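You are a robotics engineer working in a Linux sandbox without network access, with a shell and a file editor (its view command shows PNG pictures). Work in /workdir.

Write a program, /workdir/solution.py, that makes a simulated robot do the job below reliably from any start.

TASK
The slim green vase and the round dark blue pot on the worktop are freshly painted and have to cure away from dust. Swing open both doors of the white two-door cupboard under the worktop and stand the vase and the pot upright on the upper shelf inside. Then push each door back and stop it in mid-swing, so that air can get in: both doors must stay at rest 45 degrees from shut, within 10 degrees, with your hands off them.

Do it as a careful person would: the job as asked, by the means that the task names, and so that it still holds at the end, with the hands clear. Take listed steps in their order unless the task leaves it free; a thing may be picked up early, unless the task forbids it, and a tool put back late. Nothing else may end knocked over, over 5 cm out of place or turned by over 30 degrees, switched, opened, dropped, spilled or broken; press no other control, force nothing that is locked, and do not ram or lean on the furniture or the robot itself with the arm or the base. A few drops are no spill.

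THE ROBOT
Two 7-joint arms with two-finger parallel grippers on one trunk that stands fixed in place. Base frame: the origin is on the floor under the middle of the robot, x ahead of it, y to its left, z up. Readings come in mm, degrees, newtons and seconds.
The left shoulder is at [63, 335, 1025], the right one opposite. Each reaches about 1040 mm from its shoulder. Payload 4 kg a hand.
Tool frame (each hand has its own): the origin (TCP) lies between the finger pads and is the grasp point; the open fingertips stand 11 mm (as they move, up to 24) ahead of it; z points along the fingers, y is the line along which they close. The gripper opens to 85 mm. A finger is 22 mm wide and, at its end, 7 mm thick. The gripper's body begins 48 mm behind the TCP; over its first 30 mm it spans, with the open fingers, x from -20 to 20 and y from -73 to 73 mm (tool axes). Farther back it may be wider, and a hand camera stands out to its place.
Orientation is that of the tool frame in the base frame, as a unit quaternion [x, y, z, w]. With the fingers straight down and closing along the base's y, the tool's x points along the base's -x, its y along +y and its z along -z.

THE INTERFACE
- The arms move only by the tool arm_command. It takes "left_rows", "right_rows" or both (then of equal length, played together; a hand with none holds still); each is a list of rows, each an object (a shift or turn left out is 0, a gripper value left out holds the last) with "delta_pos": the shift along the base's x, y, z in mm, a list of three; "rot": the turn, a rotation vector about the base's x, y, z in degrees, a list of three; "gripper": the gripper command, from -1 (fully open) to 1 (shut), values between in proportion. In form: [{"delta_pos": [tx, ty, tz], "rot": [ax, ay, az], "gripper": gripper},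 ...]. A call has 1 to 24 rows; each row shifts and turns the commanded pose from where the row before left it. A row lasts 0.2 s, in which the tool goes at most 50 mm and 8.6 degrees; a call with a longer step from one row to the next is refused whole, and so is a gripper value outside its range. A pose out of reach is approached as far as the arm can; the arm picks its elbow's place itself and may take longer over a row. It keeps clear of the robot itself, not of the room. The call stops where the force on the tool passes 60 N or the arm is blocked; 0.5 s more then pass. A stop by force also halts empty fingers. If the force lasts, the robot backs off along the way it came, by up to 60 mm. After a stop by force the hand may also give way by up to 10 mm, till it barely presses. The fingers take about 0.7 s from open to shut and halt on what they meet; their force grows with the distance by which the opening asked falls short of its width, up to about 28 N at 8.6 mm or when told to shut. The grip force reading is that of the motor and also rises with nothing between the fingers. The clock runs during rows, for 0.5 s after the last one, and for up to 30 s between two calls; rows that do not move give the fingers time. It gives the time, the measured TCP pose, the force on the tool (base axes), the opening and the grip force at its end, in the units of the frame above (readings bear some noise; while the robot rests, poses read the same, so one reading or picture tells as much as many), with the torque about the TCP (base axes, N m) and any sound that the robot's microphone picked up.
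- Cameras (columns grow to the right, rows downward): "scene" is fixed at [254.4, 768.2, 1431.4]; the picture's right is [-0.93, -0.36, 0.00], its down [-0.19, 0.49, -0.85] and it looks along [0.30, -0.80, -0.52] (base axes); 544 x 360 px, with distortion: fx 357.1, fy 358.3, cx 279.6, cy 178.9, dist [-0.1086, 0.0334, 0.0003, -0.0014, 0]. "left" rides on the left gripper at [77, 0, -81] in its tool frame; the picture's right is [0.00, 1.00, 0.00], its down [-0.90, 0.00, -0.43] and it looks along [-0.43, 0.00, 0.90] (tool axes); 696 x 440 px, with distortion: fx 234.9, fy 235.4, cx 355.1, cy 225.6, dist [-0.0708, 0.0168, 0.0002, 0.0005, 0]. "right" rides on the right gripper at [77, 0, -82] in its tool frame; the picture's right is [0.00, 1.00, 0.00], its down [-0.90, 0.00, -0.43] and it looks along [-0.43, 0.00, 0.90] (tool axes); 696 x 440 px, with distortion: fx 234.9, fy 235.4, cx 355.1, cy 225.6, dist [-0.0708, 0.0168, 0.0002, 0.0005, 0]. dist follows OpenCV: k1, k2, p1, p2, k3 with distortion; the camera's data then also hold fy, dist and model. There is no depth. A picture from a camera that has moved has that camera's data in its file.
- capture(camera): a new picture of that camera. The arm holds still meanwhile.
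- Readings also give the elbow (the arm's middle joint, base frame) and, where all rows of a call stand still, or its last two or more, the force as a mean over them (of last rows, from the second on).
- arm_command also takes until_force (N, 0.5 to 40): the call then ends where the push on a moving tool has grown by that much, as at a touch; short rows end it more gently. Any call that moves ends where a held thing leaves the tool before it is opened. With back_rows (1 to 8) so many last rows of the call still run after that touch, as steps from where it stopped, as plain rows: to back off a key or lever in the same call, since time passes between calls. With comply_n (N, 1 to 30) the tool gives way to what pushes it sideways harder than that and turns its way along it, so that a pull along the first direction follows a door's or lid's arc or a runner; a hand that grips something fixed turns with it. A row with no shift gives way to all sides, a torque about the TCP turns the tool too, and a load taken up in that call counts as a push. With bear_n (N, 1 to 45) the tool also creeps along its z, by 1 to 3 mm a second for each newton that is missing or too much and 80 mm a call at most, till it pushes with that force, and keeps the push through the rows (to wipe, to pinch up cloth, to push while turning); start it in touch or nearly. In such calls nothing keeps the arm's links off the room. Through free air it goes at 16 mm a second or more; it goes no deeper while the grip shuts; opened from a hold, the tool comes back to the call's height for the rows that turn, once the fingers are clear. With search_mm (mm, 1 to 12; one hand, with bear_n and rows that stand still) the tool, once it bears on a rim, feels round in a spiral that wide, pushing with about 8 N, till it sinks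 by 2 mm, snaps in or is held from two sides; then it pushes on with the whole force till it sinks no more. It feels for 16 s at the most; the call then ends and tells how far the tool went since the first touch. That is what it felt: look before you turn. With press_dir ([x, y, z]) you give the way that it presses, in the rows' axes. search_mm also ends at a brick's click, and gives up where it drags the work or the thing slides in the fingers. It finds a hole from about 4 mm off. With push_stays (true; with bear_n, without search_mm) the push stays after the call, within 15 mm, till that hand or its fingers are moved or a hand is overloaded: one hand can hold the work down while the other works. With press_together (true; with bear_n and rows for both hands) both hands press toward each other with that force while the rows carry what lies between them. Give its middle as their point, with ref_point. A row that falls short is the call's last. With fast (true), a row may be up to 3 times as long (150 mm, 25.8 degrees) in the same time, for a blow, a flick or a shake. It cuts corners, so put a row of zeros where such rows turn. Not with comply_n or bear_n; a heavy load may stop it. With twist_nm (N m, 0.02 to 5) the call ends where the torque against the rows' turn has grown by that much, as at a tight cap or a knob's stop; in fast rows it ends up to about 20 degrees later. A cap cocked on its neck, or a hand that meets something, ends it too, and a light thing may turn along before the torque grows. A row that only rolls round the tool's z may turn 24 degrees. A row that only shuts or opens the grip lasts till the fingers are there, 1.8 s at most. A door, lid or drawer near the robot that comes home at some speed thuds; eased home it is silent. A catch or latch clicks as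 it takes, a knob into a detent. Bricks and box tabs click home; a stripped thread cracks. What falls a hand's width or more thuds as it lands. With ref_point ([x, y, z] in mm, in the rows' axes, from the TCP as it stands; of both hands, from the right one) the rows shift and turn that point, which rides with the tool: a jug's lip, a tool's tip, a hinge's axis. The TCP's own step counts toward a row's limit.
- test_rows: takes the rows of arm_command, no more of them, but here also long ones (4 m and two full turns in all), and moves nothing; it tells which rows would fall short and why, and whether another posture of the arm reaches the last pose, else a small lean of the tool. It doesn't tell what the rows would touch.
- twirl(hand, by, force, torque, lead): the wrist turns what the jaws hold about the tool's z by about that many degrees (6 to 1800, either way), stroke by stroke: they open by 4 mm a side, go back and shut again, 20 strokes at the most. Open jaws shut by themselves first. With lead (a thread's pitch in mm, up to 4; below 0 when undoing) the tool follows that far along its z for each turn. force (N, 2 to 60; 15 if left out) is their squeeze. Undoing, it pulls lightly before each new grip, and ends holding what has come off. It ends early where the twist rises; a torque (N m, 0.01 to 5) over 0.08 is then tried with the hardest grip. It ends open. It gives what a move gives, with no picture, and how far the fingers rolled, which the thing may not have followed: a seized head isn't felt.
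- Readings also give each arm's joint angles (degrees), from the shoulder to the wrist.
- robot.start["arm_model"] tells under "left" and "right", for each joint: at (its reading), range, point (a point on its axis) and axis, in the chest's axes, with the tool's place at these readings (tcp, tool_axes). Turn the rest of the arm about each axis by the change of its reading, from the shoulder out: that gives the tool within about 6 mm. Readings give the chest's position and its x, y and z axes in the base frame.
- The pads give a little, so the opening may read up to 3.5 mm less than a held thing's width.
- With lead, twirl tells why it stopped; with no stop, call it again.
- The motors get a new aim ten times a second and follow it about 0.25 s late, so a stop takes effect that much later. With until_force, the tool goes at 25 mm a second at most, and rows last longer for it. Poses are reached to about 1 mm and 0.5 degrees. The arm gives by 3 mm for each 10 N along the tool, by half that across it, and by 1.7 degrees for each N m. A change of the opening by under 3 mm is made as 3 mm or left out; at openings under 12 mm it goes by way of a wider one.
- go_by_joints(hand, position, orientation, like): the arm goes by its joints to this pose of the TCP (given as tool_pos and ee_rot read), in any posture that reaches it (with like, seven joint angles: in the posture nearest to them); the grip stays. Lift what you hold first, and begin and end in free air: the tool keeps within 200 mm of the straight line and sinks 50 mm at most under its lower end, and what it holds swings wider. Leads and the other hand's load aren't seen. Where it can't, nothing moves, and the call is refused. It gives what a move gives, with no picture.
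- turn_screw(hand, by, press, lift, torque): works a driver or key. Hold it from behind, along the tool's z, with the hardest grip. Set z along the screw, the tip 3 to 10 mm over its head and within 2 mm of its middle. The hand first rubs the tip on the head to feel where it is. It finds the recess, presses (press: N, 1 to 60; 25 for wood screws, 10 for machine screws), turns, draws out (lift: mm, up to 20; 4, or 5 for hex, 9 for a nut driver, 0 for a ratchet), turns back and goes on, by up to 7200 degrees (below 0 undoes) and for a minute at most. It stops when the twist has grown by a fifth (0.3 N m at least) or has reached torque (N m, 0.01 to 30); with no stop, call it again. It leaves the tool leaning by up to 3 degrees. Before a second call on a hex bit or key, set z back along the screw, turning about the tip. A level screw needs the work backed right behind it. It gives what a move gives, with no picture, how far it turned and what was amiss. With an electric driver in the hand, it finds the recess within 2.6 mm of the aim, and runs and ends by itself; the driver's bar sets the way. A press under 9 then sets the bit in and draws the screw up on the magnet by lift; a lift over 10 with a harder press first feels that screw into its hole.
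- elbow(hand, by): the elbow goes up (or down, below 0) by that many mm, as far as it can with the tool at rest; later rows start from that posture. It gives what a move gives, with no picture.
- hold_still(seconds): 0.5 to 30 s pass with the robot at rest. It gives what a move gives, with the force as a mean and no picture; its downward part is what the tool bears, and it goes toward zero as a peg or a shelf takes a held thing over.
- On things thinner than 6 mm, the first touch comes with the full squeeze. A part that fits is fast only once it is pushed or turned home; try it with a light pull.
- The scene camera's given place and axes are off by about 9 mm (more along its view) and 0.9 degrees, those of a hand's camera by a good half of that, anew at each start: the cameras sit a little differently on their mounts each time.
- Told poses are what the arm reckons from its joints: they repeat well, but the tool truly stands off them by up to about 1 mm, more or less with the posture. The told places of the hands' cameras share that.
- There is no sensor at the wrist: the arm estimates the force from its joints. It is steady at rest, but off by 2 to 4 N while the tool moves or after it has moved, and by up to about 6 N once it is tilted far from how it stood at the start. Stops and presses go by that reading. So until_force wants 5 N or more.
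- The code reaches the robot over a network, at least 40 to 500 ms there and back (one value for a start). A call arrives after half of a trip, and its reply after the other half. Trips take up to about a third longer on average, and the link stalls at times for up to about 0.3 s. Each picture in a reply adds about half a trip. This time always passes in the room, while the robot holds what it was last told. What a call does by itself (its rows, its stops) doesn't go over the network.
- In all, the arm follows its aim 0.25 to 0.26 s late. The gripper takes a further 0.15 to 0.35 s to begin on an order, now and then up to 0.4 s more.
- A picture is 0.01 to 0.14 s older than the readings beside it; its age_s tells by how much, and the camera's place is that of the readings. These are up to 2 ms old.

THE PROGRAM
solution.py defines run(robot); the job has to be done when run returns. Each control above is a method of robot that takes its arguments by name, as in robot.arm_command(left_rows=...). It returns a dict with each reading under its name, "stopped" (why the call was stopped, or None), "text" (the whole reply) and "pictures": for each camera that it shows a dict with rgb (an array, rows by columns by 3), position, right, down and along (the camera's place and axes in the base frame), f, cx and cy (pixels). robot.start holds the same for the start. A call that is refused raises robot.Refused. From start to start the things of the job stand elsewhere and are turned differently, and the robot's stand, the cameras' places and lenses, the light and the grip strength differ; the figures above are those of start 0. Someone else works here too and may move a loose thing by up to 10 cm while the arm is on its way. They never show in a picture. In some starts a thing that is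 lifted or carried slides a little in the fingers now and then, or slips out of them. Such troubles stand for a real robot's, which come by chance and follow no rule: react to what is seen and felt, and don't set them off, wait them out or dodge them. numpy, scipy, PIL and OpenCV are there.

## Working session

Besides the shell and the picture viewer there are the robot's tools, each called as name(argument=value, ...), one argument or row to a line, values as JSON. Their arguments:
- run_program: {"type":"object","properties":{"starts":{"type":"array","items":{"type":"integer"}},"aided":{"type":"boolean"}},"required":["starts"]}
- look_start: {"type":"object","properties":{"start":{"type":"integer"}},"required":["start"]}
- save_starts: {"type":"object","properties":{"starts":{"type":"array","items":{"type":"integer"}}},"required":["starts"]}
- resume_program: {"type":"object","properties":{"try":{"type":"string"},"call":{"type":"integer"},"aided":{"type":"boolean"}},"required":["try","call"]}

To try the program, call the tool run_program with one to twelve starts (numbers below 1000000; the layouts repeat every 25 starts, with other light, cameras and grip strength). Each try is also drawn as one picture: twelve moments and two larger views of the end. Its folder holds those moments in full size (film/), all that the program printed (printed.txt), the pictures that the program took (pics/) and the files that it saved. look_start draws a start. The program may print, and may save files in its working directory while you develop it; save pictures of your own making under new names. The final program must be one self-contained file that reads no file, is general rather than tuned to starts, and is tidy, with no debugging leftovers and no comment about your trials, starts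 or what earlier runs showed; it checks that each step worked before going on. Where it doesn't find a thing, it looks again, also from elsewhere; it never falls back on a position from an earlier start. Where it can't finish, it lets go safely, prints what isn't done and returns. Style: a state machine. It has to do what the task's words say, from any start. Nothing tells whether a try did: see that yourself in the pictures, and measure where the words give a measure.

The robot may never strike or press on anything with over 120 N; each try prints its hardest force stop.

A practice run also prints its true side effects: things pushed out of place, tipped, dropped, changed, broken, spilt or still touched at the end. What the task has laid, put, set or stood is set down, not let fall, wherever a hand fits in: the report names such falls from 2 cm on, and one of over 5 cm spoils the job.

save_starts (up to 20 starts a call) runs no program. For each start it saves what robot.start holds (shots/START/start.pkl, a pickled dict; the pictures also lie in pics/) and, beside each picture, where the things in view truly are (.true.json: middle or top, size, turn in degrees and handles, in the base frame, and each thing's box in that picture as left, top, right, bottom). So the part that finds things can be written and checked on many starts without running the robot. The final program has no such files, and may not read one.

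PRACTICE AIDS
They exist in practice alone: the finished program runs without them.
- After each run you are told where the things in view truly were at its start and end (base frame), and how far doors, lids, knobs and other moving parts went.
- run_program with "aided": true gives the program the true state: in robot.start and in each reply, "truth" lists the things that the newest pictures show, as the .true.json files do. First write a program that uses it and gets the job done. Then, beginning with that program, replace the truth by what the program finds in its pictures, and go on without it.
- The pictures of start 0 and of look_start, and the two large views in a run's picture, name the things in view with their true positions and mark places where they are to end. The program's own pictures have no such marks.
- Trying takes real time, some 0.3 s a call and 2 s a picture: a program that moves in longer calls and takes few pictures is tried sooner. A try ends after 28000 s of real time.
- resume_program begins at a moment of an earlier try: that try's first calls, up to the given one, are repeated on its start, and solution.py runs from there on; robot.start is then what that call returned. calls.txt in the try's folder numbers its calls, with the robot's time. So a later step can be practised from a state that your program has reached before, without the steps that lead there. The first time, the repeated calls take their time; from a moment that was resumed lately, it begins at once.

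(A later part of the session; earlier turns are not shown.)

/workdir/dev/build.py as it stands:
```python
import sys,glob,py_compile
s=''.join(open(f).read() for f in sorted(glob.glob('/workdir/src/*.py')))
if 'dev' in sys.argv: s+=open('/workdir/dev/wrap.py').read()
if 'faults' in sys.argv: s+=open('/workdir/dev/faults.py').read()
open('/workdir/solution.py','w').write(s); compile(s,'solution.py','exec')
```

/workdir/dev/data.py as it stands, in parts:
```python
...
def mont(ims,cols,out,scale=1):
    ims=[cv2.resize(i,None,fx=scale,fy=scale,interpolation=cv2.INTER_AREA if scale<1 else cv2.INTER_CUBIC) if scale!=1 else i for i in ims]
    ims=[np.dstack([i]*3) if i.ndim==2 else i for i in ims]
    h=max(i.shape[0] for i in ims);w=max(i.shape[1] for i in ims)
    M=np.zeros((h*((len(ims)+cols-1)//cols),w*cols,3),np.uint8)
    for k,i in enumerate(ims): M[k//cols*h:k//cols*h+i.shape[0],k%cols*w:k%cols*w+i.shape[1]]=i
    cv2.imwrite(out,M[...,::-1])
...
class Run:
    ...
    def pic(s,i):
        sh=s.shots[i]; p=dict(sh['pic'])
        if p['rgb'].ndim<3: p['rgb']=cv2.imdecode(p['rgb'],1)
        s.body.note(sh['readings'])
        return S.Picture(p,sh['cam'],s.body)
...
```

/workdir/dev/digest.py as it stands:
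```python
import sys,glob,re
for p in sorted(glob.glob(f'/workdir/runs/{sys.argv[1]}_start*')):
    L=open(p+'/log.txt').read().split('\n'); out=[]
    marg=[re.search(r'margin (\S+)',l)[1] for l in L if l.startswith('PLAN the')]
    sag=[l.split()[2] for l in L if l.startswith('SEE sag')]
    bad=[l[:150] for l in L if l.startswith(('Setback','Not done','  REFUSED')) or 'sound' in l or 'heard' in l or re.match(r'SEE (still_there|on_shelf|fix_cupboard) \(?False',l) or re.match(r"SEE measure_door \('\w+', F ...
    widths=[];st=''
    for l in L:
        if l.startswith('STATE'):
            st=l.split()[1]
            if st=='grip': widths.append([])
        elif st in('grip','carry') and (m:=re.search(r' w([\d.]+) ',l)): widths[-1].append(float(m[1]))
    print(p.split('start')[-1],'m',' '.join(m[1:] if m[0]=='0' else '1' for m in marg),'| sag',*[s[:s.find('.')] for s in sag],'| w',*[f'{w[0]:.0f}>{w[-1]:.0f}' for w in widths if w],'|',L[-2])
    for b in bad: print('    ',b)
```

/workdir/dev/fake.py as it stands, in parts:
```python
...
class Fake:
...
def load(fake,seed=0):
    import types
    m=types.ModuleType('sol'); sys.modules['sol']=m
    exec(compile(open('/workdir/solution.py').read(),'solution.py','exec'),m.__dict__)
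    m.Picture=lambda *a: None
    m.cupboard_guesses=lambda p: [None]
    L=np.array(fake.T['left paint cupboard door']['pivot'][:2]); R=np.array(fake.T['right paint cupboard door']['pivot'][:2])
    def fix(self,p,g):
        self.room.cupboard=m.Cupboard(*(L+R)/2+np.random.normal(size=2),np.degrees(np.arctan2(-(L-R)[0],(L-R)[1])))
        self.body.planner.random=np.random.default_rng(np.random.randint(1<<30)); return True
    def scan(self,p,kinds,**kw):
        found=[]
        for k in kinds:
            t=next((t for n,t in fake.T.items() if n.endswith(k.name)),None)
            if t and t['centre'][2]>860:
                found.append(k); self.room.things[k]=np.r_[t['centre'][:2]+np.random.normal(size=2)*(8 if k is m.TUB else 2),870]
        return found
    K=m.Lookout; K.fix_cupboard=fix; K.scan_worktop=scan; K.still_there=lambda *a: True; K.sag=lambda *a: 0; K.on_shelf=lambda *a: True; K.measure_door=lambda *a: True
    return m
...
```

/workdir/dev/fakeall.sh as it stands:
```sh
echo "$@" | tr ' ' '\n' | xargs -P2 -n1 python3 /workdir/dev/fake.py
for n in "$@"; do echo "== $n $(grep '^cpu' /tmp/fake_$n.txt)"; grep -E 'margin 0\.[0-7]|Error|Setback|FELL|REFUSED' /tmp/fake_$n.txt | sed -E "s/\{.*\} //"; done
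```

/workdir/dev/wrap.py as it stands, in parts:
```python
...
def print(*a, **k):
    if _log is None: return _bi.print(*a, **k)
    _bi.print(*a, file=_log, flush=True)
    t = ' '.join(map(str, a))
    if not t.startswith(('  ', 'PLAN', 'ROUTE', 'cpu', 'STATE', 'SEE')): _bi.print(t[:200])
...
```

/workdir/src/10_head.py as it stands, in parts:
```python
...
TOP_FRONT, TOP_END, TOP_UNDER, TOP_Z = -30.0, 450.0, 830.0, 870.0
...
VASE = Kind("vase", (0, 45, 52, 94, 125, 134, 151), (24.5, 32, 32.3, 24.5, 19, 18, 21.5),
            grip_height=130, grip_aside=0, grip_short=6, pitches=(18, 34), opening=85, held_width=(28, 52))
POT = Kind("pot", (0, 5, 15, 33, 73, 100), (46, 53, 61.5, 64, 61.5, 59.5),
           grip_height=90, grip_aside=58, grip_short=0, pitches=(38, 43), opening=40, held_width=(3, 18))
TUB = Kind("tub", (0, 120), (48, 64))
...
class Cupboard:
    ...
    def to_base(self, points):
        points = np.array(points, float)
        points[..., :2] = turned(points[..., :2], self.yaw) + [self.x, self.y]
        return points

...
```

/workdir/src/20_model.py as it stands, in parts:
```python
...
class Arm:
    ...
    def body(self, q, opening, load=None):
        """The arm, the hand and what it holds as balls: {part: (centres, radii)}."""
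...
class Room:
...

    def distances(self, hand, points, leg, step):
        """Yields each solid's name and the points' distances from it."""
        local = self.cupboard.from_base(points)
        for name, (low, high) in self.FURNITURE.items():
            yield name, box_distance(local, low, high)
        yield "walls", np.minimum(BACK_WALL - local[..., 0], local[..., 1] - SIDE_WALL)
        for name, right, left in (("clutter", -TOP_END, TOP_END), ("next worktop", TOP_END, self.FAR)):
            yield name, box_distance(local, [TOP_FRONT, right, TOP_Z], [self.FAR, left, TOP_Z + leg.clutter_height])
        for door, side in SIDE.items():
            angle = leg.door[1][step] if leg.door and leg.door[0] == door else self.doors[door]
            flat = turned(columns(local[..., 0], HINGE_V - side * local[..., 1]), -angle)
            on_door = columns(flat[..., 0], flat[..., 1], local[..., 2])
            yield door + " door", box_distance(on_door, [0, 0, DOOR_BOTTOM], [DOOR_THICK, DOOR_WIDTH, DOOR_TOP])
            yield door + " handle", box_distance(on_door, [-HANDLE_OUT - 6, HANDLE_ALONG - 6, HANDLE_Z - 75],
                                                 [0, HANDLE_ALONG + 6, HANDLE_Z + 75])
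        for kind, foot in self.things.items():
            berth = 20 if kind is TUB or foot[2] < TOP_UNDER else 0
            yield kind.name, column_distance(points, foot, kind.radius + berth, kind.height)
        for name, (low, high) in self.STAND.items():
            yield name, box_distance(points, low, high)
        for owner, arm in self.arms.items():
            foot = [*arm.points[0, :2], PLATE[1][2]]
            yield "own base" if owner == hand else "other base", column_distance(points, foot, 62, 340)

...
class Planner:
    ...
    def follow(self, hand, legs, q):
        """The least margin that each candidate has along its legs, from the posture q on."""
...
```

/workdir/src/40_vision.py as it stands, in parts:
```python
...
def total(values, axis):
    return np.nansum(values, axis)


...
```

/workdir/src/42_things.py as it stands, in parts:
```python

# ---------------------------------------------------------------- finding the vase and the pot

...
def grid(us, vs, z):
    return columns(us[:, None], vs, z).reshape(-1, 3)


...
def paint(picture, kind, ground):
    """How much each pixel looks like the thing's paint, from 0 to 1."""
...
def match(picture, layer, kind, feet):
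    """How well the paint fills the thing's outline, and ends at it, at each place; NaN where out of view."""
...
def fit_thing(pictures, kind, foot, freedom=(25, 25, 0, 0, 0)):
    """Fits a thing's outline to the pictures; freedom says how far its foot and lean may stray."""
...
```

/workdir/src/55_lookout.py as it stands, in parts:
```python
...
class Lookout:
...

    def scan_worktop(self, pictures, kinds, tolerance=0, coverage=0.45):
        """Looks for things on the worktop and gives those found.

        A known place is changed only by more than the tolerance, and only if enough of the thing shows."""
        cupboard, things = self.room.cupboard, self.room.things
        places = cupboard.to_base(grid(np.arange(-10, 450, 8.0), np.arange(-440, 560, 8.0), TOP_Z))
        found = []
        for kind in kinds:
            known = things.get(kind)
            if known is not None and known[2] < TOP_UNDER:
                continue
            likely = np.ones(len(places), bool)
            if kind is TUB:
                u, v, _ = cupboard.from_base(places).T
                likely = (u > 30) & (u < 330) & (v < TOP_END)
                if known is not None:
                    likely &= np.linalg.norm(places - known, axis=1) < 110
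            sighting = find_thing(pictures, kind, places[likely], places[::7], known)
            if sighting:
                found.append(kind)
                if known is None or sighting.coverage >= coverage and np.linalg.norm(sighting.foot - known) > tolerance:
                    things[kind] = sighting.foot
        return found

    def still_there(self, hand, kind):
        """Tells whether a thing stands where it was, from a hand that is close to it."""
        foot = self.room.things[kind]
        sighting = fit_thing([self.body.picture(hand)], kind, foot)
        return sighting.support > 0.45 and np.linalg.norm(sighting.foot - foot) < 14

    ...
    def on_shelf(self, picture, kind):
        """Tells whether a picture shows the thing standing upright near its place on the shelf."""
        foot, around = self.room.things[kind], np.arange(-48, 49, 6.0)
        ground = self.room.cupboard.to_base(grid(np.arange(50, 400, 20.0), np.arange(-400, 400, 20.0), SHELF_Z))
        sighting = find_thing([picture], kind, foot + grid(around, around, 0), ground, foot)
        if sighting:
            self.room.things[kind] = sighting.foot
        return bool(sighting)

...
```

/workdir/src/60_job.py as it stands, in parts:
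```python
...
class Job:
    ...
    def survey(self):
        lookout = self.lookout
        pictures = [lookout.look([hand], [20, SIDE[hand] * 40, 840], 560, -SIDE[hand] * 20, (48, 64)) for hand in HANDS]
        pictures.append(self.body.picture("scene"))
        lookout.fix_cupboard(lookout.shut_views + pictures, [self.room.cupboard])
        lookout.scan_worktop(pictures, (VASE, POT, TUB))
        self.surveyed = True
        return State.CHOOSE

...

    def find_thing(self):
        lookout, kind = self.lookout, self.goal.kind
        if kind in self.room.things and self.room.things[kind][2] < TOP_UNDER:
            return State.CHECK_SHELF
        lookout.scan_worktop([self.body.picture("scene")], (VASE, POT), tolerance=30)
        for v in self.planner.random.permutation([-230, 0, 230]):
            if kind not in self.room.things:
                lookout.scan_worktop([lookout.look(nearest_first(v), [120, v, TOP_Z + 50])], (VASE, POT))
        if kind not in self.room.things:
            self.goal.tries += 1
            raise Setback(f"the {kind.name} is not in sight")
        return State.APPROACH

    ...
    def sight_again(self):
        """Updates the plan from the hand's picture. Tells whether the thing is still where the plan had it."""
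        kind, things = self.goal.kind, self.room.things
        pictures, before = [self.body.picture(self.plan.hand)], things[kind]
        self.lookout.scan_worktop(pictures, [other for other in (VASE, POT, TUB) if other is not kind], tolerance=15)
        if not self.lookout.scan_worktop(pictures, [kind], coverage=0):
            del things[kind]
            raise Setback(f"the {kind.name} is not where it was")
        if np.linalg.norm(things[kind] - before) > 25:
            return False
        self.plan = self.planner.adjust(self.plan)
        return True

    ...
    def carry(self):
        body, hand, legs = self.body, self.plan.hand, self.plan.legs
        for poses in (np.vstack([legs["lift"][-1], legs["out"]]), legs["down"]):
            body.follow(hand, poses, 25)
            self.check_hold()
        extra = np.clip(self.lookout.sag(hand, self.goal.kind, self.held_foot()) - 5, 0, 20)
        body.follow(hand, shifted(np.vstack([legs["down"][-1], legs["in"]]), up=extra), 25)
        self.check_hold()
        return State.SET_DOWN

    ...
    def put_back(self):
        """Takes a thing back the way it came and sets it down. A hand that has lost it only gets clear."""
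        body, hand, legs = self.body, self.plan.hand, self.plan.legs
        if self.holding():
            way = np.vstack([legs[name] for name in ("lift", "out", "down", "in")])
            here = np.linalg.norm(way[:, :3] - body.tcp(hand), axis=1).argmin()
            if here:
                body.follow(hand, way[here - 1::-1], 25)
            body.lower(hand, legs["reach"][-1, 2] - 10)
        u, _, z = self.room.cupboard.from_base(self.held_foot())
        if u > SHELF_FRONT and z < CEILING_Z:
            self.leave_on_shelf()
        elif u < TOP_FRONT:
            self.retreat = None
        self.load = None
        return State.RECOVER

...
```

```bash
cd /workdir && python3 dev/digest.py 016 | grep -v -e injected -e 'has slid'; grep -E '^SEE (INJ|on_shelf|fix)|^STATE (check|find_cup)' runs/016_start116/log.txt | cut -c1-120 | head -30; echo; grep -A7 'INJECT [KL]' runs/016_start11[89]/log.txt | cut -d/ -f3- | cut -c1-150 | grep -v STATE | head -36; echo; grep -B7 -A1 'no longer' runs/016_start121/log.txt | grep -v go_by | cut -c1-330
```

```text
116 m 1 1 1 1 1 1 1 .88 .88 .79 .63 1 1 1 1 | sag -2 -2 2 2 | w 40>40 40>40 10>10 11>8 | cpu 122
     Setback in PULL_DOOR: the left handle is not between the fingers
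     SEE measure_door ('left', False, 0.0) 0.0s
117 m 1 1 1 1 1 1 .79 .68 .80 .71 1 1 | sag 1 -0 -3 1 5 5 | w 40>40 41>41 10>8 10>10 | cpu 112
118 m 1 1 1 1 .88 .88 .88 .91 .71 .81 1 1 | sag 28 -2 -2 0 -3 25 4 4 6 20 | w 40>44 40>40 40>40 12>4 11>8 11>5 | cpu 126
119 m 1 1 1 .99 .72 .61 .72 .74 1 1 | sag -0 -0 4 7 | w 40>40 41>43 11>11 11>4 | cpu 96
120 m 1 1 1 1 1 1 .99 .88 .86 .66 .79 1 1 1 1 | sag -3 -2 4 1 | w 40>40 40>40 10>10 10>10 | cpu 118
     Setback in PULL_DOOR: the left handle is not between the fingers
     SEE measure_door ('left', False, 0.0) 0.0s
     SEE measure_door ('right', False, np.float64(72.67151148001834)) 0.0s
121 m 1 1 1 1 1 1 .75 .86 .73 .85 .65 1 1 | sag -2 -1 -1 2 4 6 | w 41>40 41>40 10>8 11>8 | cpu 99
     Setback in APPROACH: the planned way is no longer clear
STATE find_cupboard None
SEE INJECT A 1
SEE INJECT A 2
SEE fix_cupboard (True, array([697.8,  29.2,   0.1])) 5.0s
SEE fix_cupboard (True, array([696.7,  30.3,   0.1])) 1.0s
SEE fix_cupboard (True, array([696.7,  30.3,   0.1])) 1.3s
SEE INJECT B 
SEE fix_cupboard (True, array([696.7,  30.4,   0.1])) 1.5s
SEE INJECT D open the left door
SEE INJECT D open the right door
SEE INJECT E vase
SEE INJECT H vase
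STATE check_shelf stand the vase on the upper shelf
SEE on_shelf (True, array([829.9,  43.5, 500. ])) 0.3s
SEE INJECT E pot
SEE INJECT H pot
STATE check_shelf stand the pot on the upper shelf
SEE on_shelf (True, array([ 835.5, -229.7,  500. ])) 0.2s
SEE INJECT D leave the left door at 45 degrees
SEE INJECT D leave the right door at 45 degrees
STATE check_doors None
SEE INJECT I left
SEE INJECT I right

log.txt:SEE INJECT K stand the vase on the upper shelf
log.txt-  77 t206 arm_c r [ 776.  -192.7 1031.9] F[-3.1 -2.1 -0.6] w40.4 q[  2  36 -16 106 -16 -35  19]  
log.txt-  78 t207 arm_c r [ 776.  -192.7 1031.6] F[-1.5 -1.6  4.5] w55.6 q[  2  36 -16 106 -16 -35  19]  
log.txt-  79 t209 arm_c r [ 775.3 -192.3 1031.3] F[-1.5 -1.8  4.6] w43.6 q[  2  36 -16 106 -16 -35  19]  
log.txt-  80 pic#15 right left:97.0 right:95.9 vase:([783.0, -190.0, 946.0], 1) pot:([816.0, 37.0, 920.0], 0)
log.txt-SEE sag 28.9 0.2s
log.txt-Setback in GRIP: the vase has slid in the fingers
--
log.txt:SEE INJECT K stand the pot on the upper shelf
log.txt-  147 t386 arm_c r [858.7   0.2 988.7] F[-2.2 -0.4 -2. ] w9.2 q[  0  63 -41  44   4  37  42]  
log.txt-  148 t387 arm_c r [859.1  -0.3 989.4] F[ 0.  -2.6  2.7] w22.0 q[  0  63 -42  44   4  37  42]  
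log.txt-  149 t389 arm_c r [859.5  -0.3 987.3] F[-3.4 -1.2  3.1] w4.0 q[  0  63 -41  44   4  37  42]  
log.txt-  150 pic#33 right left:97.0 right:95.9 pot:([825.0, 48.0, 920.0], 0)
log.txt-SEE sag 25.8 0.2s
log.txt-Setback in GRIP: the pot has slid in the fingers
--
log.txt:SEE INJECT L stand the vase on the upper shelf
log.txt-  105 t265 arm_c r [731.  163.  657.6] F[-0.3 -0.6 -3. ] w40.9 q[  40   94  -34   47  127   61 -124]  
log.txt-  106 t267 arm_c r [731.2 162.9 657.2] F[ 0.  -1.2 -1. ] w56.4 q[  40   94  -34   47  127   61 -124]  
log.txt-  107 t269 arm_c r [730.7 163.4 657.1] F[-0.3  0.1 -1. ] w43.1 q[  40   94  -34   47  127   61 -124]  
log.txt-  108 t270 arm_c r [731.7 163.3 656.7] F[-0.9 -0.7 -0.5] w43.1 q[  40   94  -33   46  126   61 -125]  STOP stopped in row 4 (right hand): the 
log.txt-  109 t271 arm_c r [731.9 163.2 656.7] F[-0.7  0.4 -0.6] w43.1 q[  40   94  -33   46  126   61 -125]  STOP stopped in row 4 (right hand): the 
log.txt-  110 t273 arm_c r [731.  163.1 656.6] F[-0.7  0.7 -0.3] w85.1 q[  40   94  -33   46  126   61 -124]  
--
log.txt:SEE INJECT L stand the pot on the upper shelf
log.txt-  152 t393 arm_c r [725.6 -31.9 618.4] F[-0.9  0.7 -4.6] w10.8 q[ 34  77   4  85 -32 -32   7]  
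log.txt-  153 t394 arm_c r [726.6 -32.5 618.8] F[-1.3  0.9 -0.8] w22.4 q[ 34  77   4  85 -32 -32   7]  
log.txt-  154 t396 arm_c r [725.9 -32.5 619. ] F[-1.7  1.3 -0.8] w4.0 q[ 34  77   4  85 -32 -32   7]  
log.txt-  155 t397 arm_c r [726.3 -32.4 618.9] F[-0.7 -0.5  0.3] w4.0 q[ 34  77   4  85 -32 -33   7]  STOP stopped in row 4 (right hand): the force on
log.txt-  156 t398 arm_c r [726.3 -32.1 618.8] F[-0.9 -1.   0.2] w4.0 q[ 35  77   5  85 -33 -32   7]  STOP stopped in row 3 (right hand): the force on
log.txt-  157 t399 arm_c r [726.2 -32.3 618.8] F[ 0.2 -0.9 -0.9] w40.1 q[ 35  77   5  85 -33 -32   7]  

SEE scan_worktop (['tub'], {'tub': array([894.9, -32.3, 870. ]), 'vase': array([ 794.6, -101.7,  500. ]), 'pot': array([763.2, 251.1, 870. ])}) 0.2s
SEE scan_worktop (['pot'], {'tub': array([894.9, -32.3, 870. ]), 'vase': array([ 794.6, -101.7,  500. ]), 'pot': array([761.4, 252.8, 870. ])}) 0.2s
PLAN adjust margin 0.73->0.82 in6:lower4/worktop=0.82 down0:upper4/mast head=0.87
  164 t413 arm_c l [ 716.7  311.9 1018.8] F[-0.9  2.6 -3.7] w39.9 q[  3  24   0 106 -42  -3  40]  
  165 pic#29 left left:96.7 right:96.5 vase:([797.0, -101.0, 575.0], 0) pot:([765.0, 254.0, 920.0], 0)
SEE scan_worktop (['tub'], {'tub': array([870.9, -24.3, 870. ]), 'vase': array([ 794.6, -101.7,  500. ]), 'pot': array([761.4, 252.8, 870. ])}) 0.2s
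SEE scan_worktop (['pot'], {'tub': array([870.9, -24.3, 870. ]), 'vase': array([ 794.6, -101.7,  500. ]), 'pot': array([761.8, 252.9, 870. ])}) 0.3s
Setback in APPROACH: the planned way is no longer clear
STATE recover stand the pot on the upper shelf
```

```bash
cd /workdir && awk '/STATE grip stand the pot/{n++} n>=2' runs/016_start118/log.txt | grep -vE 'go_by|ROUTE' | cut -c1-190 | head -48; cat dev/slides.py | head -30
```

```text
STATE grip stand the pot on the upper shelf
  166 t439 arm_c r [830.8  -9.3 961.6] F[-2.5  0.6  6.2] w11.2 q[  9  56 -41  67 -91 -37 107]  
  167 t441 arm_c r [831.8 -11.  988.8] F[-2.1 -0.7 -3.5] w8.4 q[  9  55 -43  65 -94 -39 112]  
  168 pic#38 right left:97.0 right:95.9 pot:([831.0, 50.0, 948.0], 10)
SEE sag 4.5 0.3s
STATE carry stand the pot on the upper shelf
  169 t446 arm_c r [ 486.7  -18.9 1008.6] F[-1.6 -2.2 -2.2] w8.4 q[ 24  26 -47 115 -93 -62  57]  
  170 t451 arm_c r [ 476.6 -167.8  636.6] F[-3.1 -0.6 -1. ] w8.4 q[ 30  83 -22 127 -47 -87  -6]  
  171 pic#39 right left:97.0 right:95.9 vase:([817.0, 58.0, 575.0], 0) pot:([498.0, -112.0, 596.0], 9)
SEE sag 4.4 0.3s
SEE INJECT G stand the pot on the upper shelf
  172 t456 arm_c r [ 761.8 -295.7  615.3] F[-2.7 -1.6 -1.4] w8.0 q[  5  78  -6  92 -26 -44  13]  
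Setback in CARRY: injected
STATE put_back stand the pot on the upper shelf
  173 t462 arm_c r [482.9 -74.3 867.5] F[-2.4 -0.7 -2.3] w8.0 q[ 29  44 -38 129 -72 -69  26]  
  174 t467 arm_c r [832.3  -8.8 989.9] F[-2.   0.  -1.6] w7.2 q[  9  54 -42  65 -95 -38 112]  
  175 t469 arm_c r [832.1  -9.2 977.7] F[-2.  -0.8  2.2] w7.2 q[  9  55 -41  66 -94 -37 110]  STOP stopped in row 7 (right hand): the force on the tool changed by as much as was asked; the c
  176 t470 arm_c r [832.3  -9.2 977.6] F[-1.6 -1.   2.6] w7.2 q[  9  55 -41  66 -94 -37 110]  STOP stopped in row 4 (right hand): the force on the tool changed by as much as was asked; the c
STATE recover stand the pot on the upper shelf
  177 t472 arm_c r [832.5  -9.2 977.3] F[-1.5 -2.5  4.2] w40.0 q[  9  55 -41  65 -95 -38 112]  
  178 t475 arm_c r [ 759.   -24.1 1077.2] F[-1.1 -0.4  2.4] w40.0 q[   5   42  -47   75 -102  -43  114]  
STATE find_thing stand the pot on the upper shelf
  182 pic#40 scene left:97.0 right:95.9 vase:([817.0, 58.0, 575.0], 0) pot:([838.0, 51.0, 920.0], 0)
SEE scan_worktop (['pot'], {'tub': array([ 950.2, -203.7,  870. ]), 'vase': array([815.8,  58.9, 500. ]), 'pot': array([834.3,  50. , 870. ])}) 0.2s
STATE approach stand the pot on the upper shelf
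PLAN the pot right margin 0.81 merit 0.62 18.0s {'slant': 46, 'pitch': 38, 'lift': 37, 'out_u': -228, 'out_share': 0.4, 'shelf_u': 130, 'shelf_v': -163, 'shelf_slant': 6} [ 17  34  -4  75 -4
  185 pic#41 right left:97.0 right:95.9 pot:([838.0, 51.0, 920.0], 0)
SEE scan_worktop (['tub'], {'tub': array([ 990.1, -227.8,  870. ]), 'vase': array([815.8,  58.9, 500. ]), 'pot': array([834.3,  50. , 870. ])}) 0.2s
SEE scan_worktop (['pot'], {'tub': array([ 990.1, -227.8,  870. ]), 'vase': array([815.8,  58.9, 500. ]), 'pot': array([835.1,  50.1, 870. ])}) 0.3s
PLAN adjust margin 0.81->0.79 down3:limit=0.79 in6:lower4/worktop=0.79 down2:limit=0.81
  186 t513 arm_c r [ 762.4   58.8 1019.3] F[-1.3 -0.4  3. ] w40.0 q[ 17  43  -9  71 -39  22  55]  
  187 pic#42 right left:97.0 right:95.9 pot:([838.0, 51.0, 920.0], 0)
SEE scan_worktop (['tub'], {'tub': array([ 910.3, -155.6,  870. ]), 'vase': array([815.8,  58.9, 500. ]), 'pot': array([835.1,  50.1, 870. ])}) 0.2s
SEE scan_worktop (['pot'], {'tub': array([ 910.3, -155.6,  870. ]), 'vase': array([815.8,  58.9, 500. ]), 'pot': array([835. ,  50.5, 870. ])}) 0.2s
PLAN adjust margin 0.79->0.80 in6:lower4/worktop=0.8 down3:limit=0.87
  188 t519 arm_c r [794.2  90.9 961.1] F[-0.2 -0.6  6.4] w40.0 q[ 20  52  -8  63 -38  21  54]  
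  189 pic#43 right left:97.0 right:95.9 pot:([838.0, 51.0, 920.0], 0)
SEE still_there True 0.1s
STATE grip stand the pot on the upper shelf
  190 t521 arm_c r [793.9  89.7 961.7] F[-2.3 -2.6  5.8] w10.8 q[ 20  52  -7  63 -38  21  54]  
  191 t522 arm_c r [793.7  91.6 987.5] F[-4.  -1.5 -2.7] w10.4 q[ 21  50  -6  61 -37  24  51]  
  192 pic#44 right left:97.0 right:95.9 pot:([834.0, 55.0, 943.0], 4)
SEE sag 6.4 0.2s
STATE carry stand the pot on the upper shelf
  193 t527 arm_c r [451.1  55.7 992.8] F[-3.2 -0.2 -0.9] w7.2 q[ 51  17  -7 124 -70 -26  50]  
  194 t531 arm_c r [467.5 -12.3 633.7] F[-1.4 -0.6 -0.6] w4.8 q[ 48  78 -12 120 -39 -73  -2]  
  195 pic#45 right left:97.0 right:95.9 vase:([817.0, 58.0, 575.0], 0) pot:([496.0, -64.0, 573.0], 8)
SEE sag 20.1 0.2s
import pickle,glob,numpy as np,data,sys
from scipy.spatial.transform import Rotation as R
for f in sorted(glob.glob(f'/workdir/runs/{sys.argv[1]}_start*/shots.pkl')):
    sh=pickle.load(open(f,'rb'))['shots']; out=[]
    prev={};ref={}
    for i,s in enumerate(sh):
        r=s['readings']
        for n,t in s['truth'].items():
            if 'centre' in t and 'moves' not in t and 'cup' not in n:
                c=np.array(t['centre'])
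                h=s['cam'] if s['cam']!='scene' else 'left'
                held=n.endswith(('vase','pot')) and s['cam']!='scene' and r[h+'_gripper_force']>10 and np.linalg.norm(c-r[h+'_tool_pos'])<85
                if held:
                    loc=R.from_quat(r[h+'_ee_rot']).inv().apply(c-r[h+'_tool_pos'])
                    ref.setdefault(n,[]).append([*loc,t['tilt'],r[h+'_gripper_width']])
                elif n in prev and c[2]>880 and np.linalg.norm(c-prev[n])>3: out.append(f'MOVE {n} {i} {prev[n]}->{c}')
                prev[n]=c
    print(f.split('/')[-2],*out,*[f"{n[-4:]} ptp{np.ptp(v,axis=0)} tilt{np.max(v,0)[3]}" for n,v in ref.items()])
```

```bash
cd /workdir/dev && cat > slides.py <<'EOF'
import pickle,glob,numpy as np,sys
for f in sorted(glob.glob(f'/workdir/runs/{sys.argv[1]}_start*/shots.pkl')):
    sh=pickle.load(open(f,'rb'))['shots']; out=[];prev={}
    for i,s in enumerate(sh):
        r=s['readings']
        for n,t in s['truth'].items():
            if 'centre' in t and 'moves' not in t:
                c=np.array(t['centre']); h=s['cam']
                if n.endswith(('vase','pot')) and s['state'] in('grip','carry') and np.linalg.norm(c-r[h+'_tool_pos'])<100:
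                    pot=n.endswith('pot'); dz=r[h+'_tool_pos'][2]-c[2]-(40 if pot else 57.5)
                    out.append(f"{n.split()[-1][0] if s['state']=='grip' else ''}{dz-pot*58*np.sin(np.radians(t['tilt'])):.0f}/{t['tilt']}")
                elif n in prev and c[2]>880 and prev[n][2]>880 and np.linalg.norm(c-prev[n])>20 and s['state'] not in('grip','carry','set_down'): out.append(f'MOVE:{n}:{i}:{s["state"]}:{np.linalg.norm(c-prev[n]):.0f}')
                prev[n]=c
    print(f.split('/')[-2][9:],*out,end=' | ')
EOF
python3 slides.py '01[456]'; cat > t_v.py <<'EOF'
import data,numpy as np,cv2
S=data.S
r=data.Run('/workdir/runs/016_start118')
data.mont([(np.clip(r.pic(i).rgb/255,0,1)**0.55*255).astype(np.uint8)[150:,130:580] for i in (43,44,45)],3,'/tmp/m.png',1)
EOF
python3 t_v.py
```

```text
100 MOVE:mixing cup:6:pull_door:126 v-1/0 -1/0 p-2/3 -3/3 | 108 MOVE:mixing cup:6:pull_door:240 MOVE:mixing cup:12:approach:240 v-0/0 -2/4 MOVE:mixing cup:18:find_thing:134 p-5/3 -4/4 MOVE:mixing cup:25:swing_door:240 MOVE:mixing cup:27:swing_door:240 | 112 v-1/1 0/1 p-5/4 -6/4 | 101 v-0/1 -0/2 p0/2 -1/4 MOVE:mixing cup:27:swing_door:126 | 102 MOVE:mixing cup:4:survey:126 MOVE:mixing cup:6:pull_door:126 MOVE:mixing cup:13:approach:126 v6/2 7/2 p-6/7 -1/7 | 103 MOVE:mixing cup:14:approach:126 v-0/1 1/3 p1/1 1/1 | 104 MOVE:mixing cup:7:swing_door:126 v0/0 -0/2 MOVE:mixing cup:19:approach:126 p-8/7 -6/6 MOVE:mixing cup:25:swing_door:126 | 105 MOVE:mixing cup:7:swing_door:126 v0/0 -0/0 MOVE:mixing cup:19:approach:126 p-1/2 0/1 | 106 MOVE:mixing cup:12:approach:126 v0/0 -1/0 MOVE:mixing cup:19:approach:126 p-0/2 1/2 | 107 MOVE:mixing cup:9:swing_door:126 v-1/1 -0/0 p-2/4 -1/4 | 109 v-1/0 -1/0 MOVE:mixing cup:19:approach:126 MOVE:mixing cup:21:approach:126 p-5/4 -4/4 | 110 v-0/1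 -1/1 MOVE:mixing cup:19:approach:126 MOVE:mixing cup:20:approach:134 p-3/4 -2/3 MOVE:mixing cup:25:swing_door:241 | 111 MOVE:mixing cup:7:swing_door:126 v-0/1 0/1 p-8/8 -8/8 MOVE:mixing cup:27:swing_door:126 | 113 MOVE:mixing cup:6:pull_door:127 MOVE:mixing cup:9:swing_door:127 MOVE:mixing cup:13:approach:127 v-1/1 -0/8 MOVE:mixing cup:18:find_thing:127 MOVE:mixing cup:19:approach:241 p-7/6 -2/6 MOVE:mixing cup:27:swing_door:241 | 114 MOVE:mixing cup:12:approach:126 v0/1 1/8 MOVE:mixing cup:19:approach:126 MOVE:marbled pot:20:approach:68 p-5/4 -6/7 | 116 MOVE:mixing cup:24:approach:126 MOVE:mixing cup:27:find_thing:126 MOVE:mixing cup:28:approach:126 v-0/1 0/0 p-7/7 -8/7 MOVE:mixing cup:51:swing_door:126 | 117 MOVE:mixing cup:6:pull_door:126 MOVE:mixing cup:7:recover:126 MOVE:mixing cup:8:swing_door:126 MOVE:mixing cup:14:find_thing:126 MOVE:mixing cup:15:approach:241 v0/1 MOVE:poured vase:19:find_thing:29 v-0/0 -1/0 MOVE:mixing cup:28:approach:134 p-4/5 MOVE:marbled pot:32:find_thing:28 p-3/3 -1/3 MOVE:mixing cup:39:swing_door:126 | 118 v28/1 v-0/0 0/2 v0/0 0/3 p27/0 p-9/10 -8/9 p0/4 13/8 | 119 MOVE:mixing cup:12:approach:241 MOVE:mixing cup:15:find_thing:134 v0/1 1/0 p-0/1 -0/1 MOVE:mixing cup:35:swing_door:126 | 120 MOVE:mixing cup:24:approach:126 MOVE:mixing cup:28:approach:126 v-1/0 -1/1 p-3/2 -1/2 | 121 MOVE:mixing cup:8:swing_door:126 MOVE:mixing cup:15:approach:126 MOVE:mixing cup:16:approach:241 v0/1 MOVE:poured vase:19:find_thing:30 MOVE:mixing cup:19:find_thing:241 MOVE:mixing cup:20:approach:241 MOVE:mixing cup:22:approach:241 v-0/1 -0/0 MOVE:mixing cup:29:approach:126 MOVE:mixing cup:30:find_thing:126 MOVE:mixing cup:31:approach:126 p-5/4 MOVE:marbled pot:35:find_thing:35 p-11/10 -11/10 | 
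```

View /tmp/m.png

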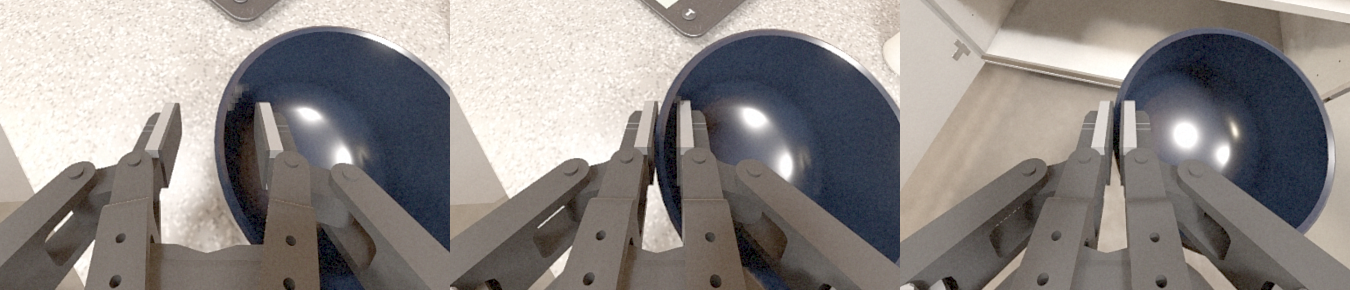

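```bash
cd /workdir/dev && sed -i "s/'moves' not in t:/'moves' not in t and 'cup' not in n:/" slides.py && cat > t_v.py <<'EOF'
import pickle,glob,numpy as np,sys
from scipy.spatial.transform import Rotation as R
rows=[]
for f in sorted(glob.glob(f'/workdir/runs/{sys.argv[1]}_start*/shots.pkl')):
    sh=pickle.load(open(f,'rb'))['shots']
    for a,b in zip(sh,sh[1:]):
        if b['state']=='grip':
            h=a['cam']; r=a['readings']; c=np.array(a['truth']['marbled pot']['centre'])
            if abs(r[h+'_gripper_width']-40)>2: continue
            ax=R.from_quat(r[h+'_ee_rot']).as_matrix(); fw=ax[:,2]*[1,1,0]; fw/=np.linalg.norm(fw)
            d=c-r[h+'_tool_pos']; t=b['truth']['marbled pot']; d2=np.array(t['centre'])-b['readings'][h+'_tool_pos']
            rows.append((d@fw,abs(d@ax[:,1]),d2@fw,d2[2],t['tilt'],b['readings'][h+'_gripper_width'],r[h+'_contact_force'][2]))
print('fw aside | fw_lift dz tilt width Fz')
print(np.array(sorted(rows)).round(1))
EOF
python3 t_v.py '01[456]'
```

```text
fw aside | fw_lift dz tilt width Fz
[[ -2.   53.4   2.4 -38.7   7.    9.2   0.4]
 [ -0.7  57.7  -2.5 -42.2   2.   10.8   3.6]
 [  0.4  56.5   4.7 -39.4   6.    8.4  -2.1]
 [  1.2  61.3   9.8 -39.2  10.    8.   -1.9]
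 [  1.6  57.   16.1 -67.3   0.    4.    4.8]
 [  1.7  59.1   1.7 -44.5   4.   10.4   6.4]
 [  1.8  57.7   7.3 -40.1   8.    8.    0.8]
 [  2.4  58.1   0.8 -40.6   2.   10.4  -0.6]
 [  2.5  59.1  -0.1 -41.2   3.   10.4   5.5]
 [  2.6  57.4   1.6 -41.1   4.   10.4   1.9]
 [  2.7  56.7   2.1 -39.5   4.    9.9  -0.2]
 [  2.7  59.2  -1.6 -37.7   3.   10.4  -1.2]
 [  2.8  58.3  -2.6 -38.6   4.   11.3   1.6]
 [  2.9  58.3  -1.5 -40.9   1.   10.8  -0.3]
 [  3.1  59.    8.9 -41.2   7.   11.9   2. ]
 [  3.3  61.5  -0.2 -42.    2.   10.8   3.4]
 [  3.5  60.   -1.6 -38.7   4.   10.3  -1.2]
 [  4.   58.5  -0.4 -42.2   1.   10.4   2.6]
 [  4.2  56.7  -0.4 -39.4   2.   10.4  -0.2]
 [  4.3  58.    5.3 -39.7   7.    8.4   1.3]
 [  4.6  59.9  -2.5 -38.8   4.   11.2   3. ]
 [  4.8  60.1   4.3 -41.7   4.    8.8   3.8]
 [  5.9  57.2  11.  -40.8  10.    8.4   6. ]
 [  6.4  58.    0.  -40.5   3.   10.5   4.3]
 [  6.7  58.1   5.7 -40.7   5.    8.4   4. ]]
```

```bash
cd /workdir/dev && cat > t_v.py <<'EOF'
import pickle,glob,numpy as np,sys,re
tubs={}
for f in sorted(glob.glob('/workdir/runs/01*_start*/shots.pkl')):
    n=int(f.split('start')[1].split('/')[0])%25
    for s in pickle.load(open(f,'rb'))['shots']:
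        if 'rinse tub' in s['truth']: tubs[n]=np.array(s['truth']['rinse tub']['centre'][:2])
print(sorted(tubs))
for f in sorted(glob.glob('/workdir/runs/01[456]_start*/log.txt')):
    n=int(f.split('start')[1].split('/')[0])
    e=[np.array([float(x) for x in m.split(',')[:2]]) for m in re.findall(r"'tub': array\(\[([^\]]*)",open(f).read())]
    u=[a for a,b in zip(e,[None]+e) if b is None or (a!=b).any()]
    print(n,[round(np.linalg.norm(a-tubs[n%25])) for a in u] if n%25 in tubs else np.array(u).round().astype(int).tolist(),end=' | ')
EOF
python3 t_v.py
```

```text
[0, 1, 2, 3, 4, 5, 6, 7, 8, 9, 10, 11, 12, 13, 14, 15, 16, 17, 18, 19, 20, 21, 22, 23, 24]
100 [13, 17, 18] | 108 [17, 9, 14] | 112 [36, 39, 18] | 101 [13, 9, 55] | 102 [12, 25, 10] | 103 [13, 10, 10] | 104 [16, 32, 15] | 105 [20, 39, 19] | 106 [18, 15, 8] | 107 [16, 56, 53] | 109 [12, 12, 6] | 110 [9, 39, 25] | 111 [24, 16, 41] | 113 [31, 17, 17] | 114 [7, 11, 53, 11] | 116 [18, 15, 5, 18, 15, 37, 16, 55] | 117 [12, 41, 20, 11, 16, 11] | 118 [16, 39, 8, 47, 8, 39, 21, 17, 36, 72] | 119 [15, 54, 16, 65, 12, 10, 14, 26] | 120 [13, 21, 29, 11, 15, 39, 3, 70] | 121 [7, 17, 21, 12, 17] | 
```

```bash
cd /workdir && python3 - <<'EOF'
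def rep(s,a,b):
    assert s.count(a)==1,(s.count(a),a)
    return s.replace(a,b)
s=open('src/42_things.py').read()
i=s.index('def find_thing')
s=s[:i]+'''def sight_tub(pictures, places, ground):
    """The foot of the pale tub, whose outline hardly shows, by its paint alone; None if it is not there."""
    scores = np.array([match(picture, paint(picture, TUB, ground), TUB, places) for picture in pictures])
    best = total(scores - 0.15, 0).argmax()
    return places[best] if (scores[:, best] > 0.5).any() else None


def sight_thing(pictures, kind, places, ground, expected=None):
    """The sighting of a thing that stands upright at or near one of the places, or None."""
    layers = [paint(picture, kind, ground) for picture in pictures]

    def scores(feet):
        return np.array([match(picture, layer, kind, feet) for picture, layer in zip(pictures, layers)])

    votes = total(scores(places) - 0.15, 0)
    candidates = [] if expected is None else [expected]
    for _ in range(3):
        candidates.append(places[votes.argmax()])
        votes[np.linalg.norm(places - candidates[-1], axis=1) < 25] = -np.inf
    best, best_merit = None, 0
    for foot in candidates:
        showing = [picture for picture, score in zip(pictures, scores(foot[None])[:, 0]) if score > 0.3]
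        if showing:
            sighting = fit_thing(showing, kind, foot)
            merit = np.nan_to_num(scores(sighting.foot[None])).max() + 2 * sighting.support
            if sighting.support >= 0.58 and merit > best_merit:
                best, best_merit = sighting, merit
    return best
'''
s=rep(s,"finding the vase and the pot","finding the things")
open('src/42_things.py','w').write(s)

s=open('src/55_lookout.py').read()
i=s.index('    def scan_worktop'); j=s.index('    def still_there')
s=s[:i]+'''    def worktop(self, us, vs):
        return self.room.cupboard.to_base(grid(np.arange(*us, 8.0), np.arange(*vs, 8.0), TOP_Z))

    def find_tub(self, pictures):
        places = self.worktop((34, 330), (-TOP_END, TOP_END))
        foot = sight_tub(pictures, places, self.worktop((0, 450), (-TOP_END, TOP_END))[::7])
        if foot is not None:
            self.room.things[TUB] = foot

    def scan_worktop(self, pictures, kinds, tolerance=0, coverage=0.45):
        """Looks for things on the worktop and gives those found.

        A known place is changed only by more than the tolerance, and only if enough of the thing shows."""
        places, found = self.worktop((-10, 450), (-TOP_END, 560)), []
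        for kind in kinds:
            known = self.room.things.get(kind)
            sighting = not self.room.stored(kind) and sight_thing(pictures, kind, places, places[::7], known)
            if sighting:
                found.append(kind)
                moved = known is None or np.linalg.norm(sighting.foot - known) > tolerance
                if moved and (known is None or sighting.coverage >= coverage):
                    self.room.things[kind] = sighting.foot
        return found

'''+s[j:]
s=rep(s,"find_thing([picture]","sight_thing([picture]")
open('src/55_lookout.py','w').write(s)

s=open('src/20_model.py').read()
s=rep(s,'''    def distances(self, hand''','''    def stored(self, kind):
        return kind in self.things and self.things[kind][2] < TOP_UNDER

    def distances(self, hand''')
s=rep(s,"berth = 20 if kind is TUB or foot[2] < TOP_UNDER else 0","berth = 25 if kind is TUB else 20 if self.stored(kind) else 0")
open('src/20_model.py','w').write(s)

s=open('src/60_job.py').read()
s=rep(s,"        lookout.scan_worktop(pictures, (VASE, POT, TUB))\n","        lookout.scan_worktop(pictures, (VASE, POT))\n        lookout.find_tub(pictures)\n")
s=rep(s,"[other for other in (VASE, POT, TUB) if other is not kind]","[POT if kind is VASE else VASE]")
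s=rep(s,"        if kind in self.room.things and self.room.things[kind][2] < TOP_UNDER:\n","        if self.room.stored(kind):\n")
s=rep(s,"            body.follow(hand, poses, 25)\n","            body.follow(hand, poses, CARRY_PACE)\n")
s=rep(s,"up=extra), 25)","up=extra), 30)")
s=rep(s,"way[here - 1::-1], 25)","way[here - 1::-1], 30)")
s=s.replace("CARRY_PACE","40")
open('src/60_job.py','w').write(s)

s=open('dev/fake.py').read()
s=rep(s,"K.scan_worktop=scan;","K.scan_worktop=scan; K.find_tub=lambda self,p: scan(self,p,[m.TUB]);")
open('dev/fake.py','w').write(s)
EOF
python3 dev/build.py dev && awk 'length>120{print FILENAME":"FNR": "length}' src/*.py; python3 -m pyflakes --version 2>&1 | head -1
```

```text
src/30_ways.py:105: 121
src/41_doors.py:10: 123
src/50_moves.py:115: 122
src/60_job.py:107: 124
src/60_job.py:141: 125
python3.13: No module named pyflakes
```

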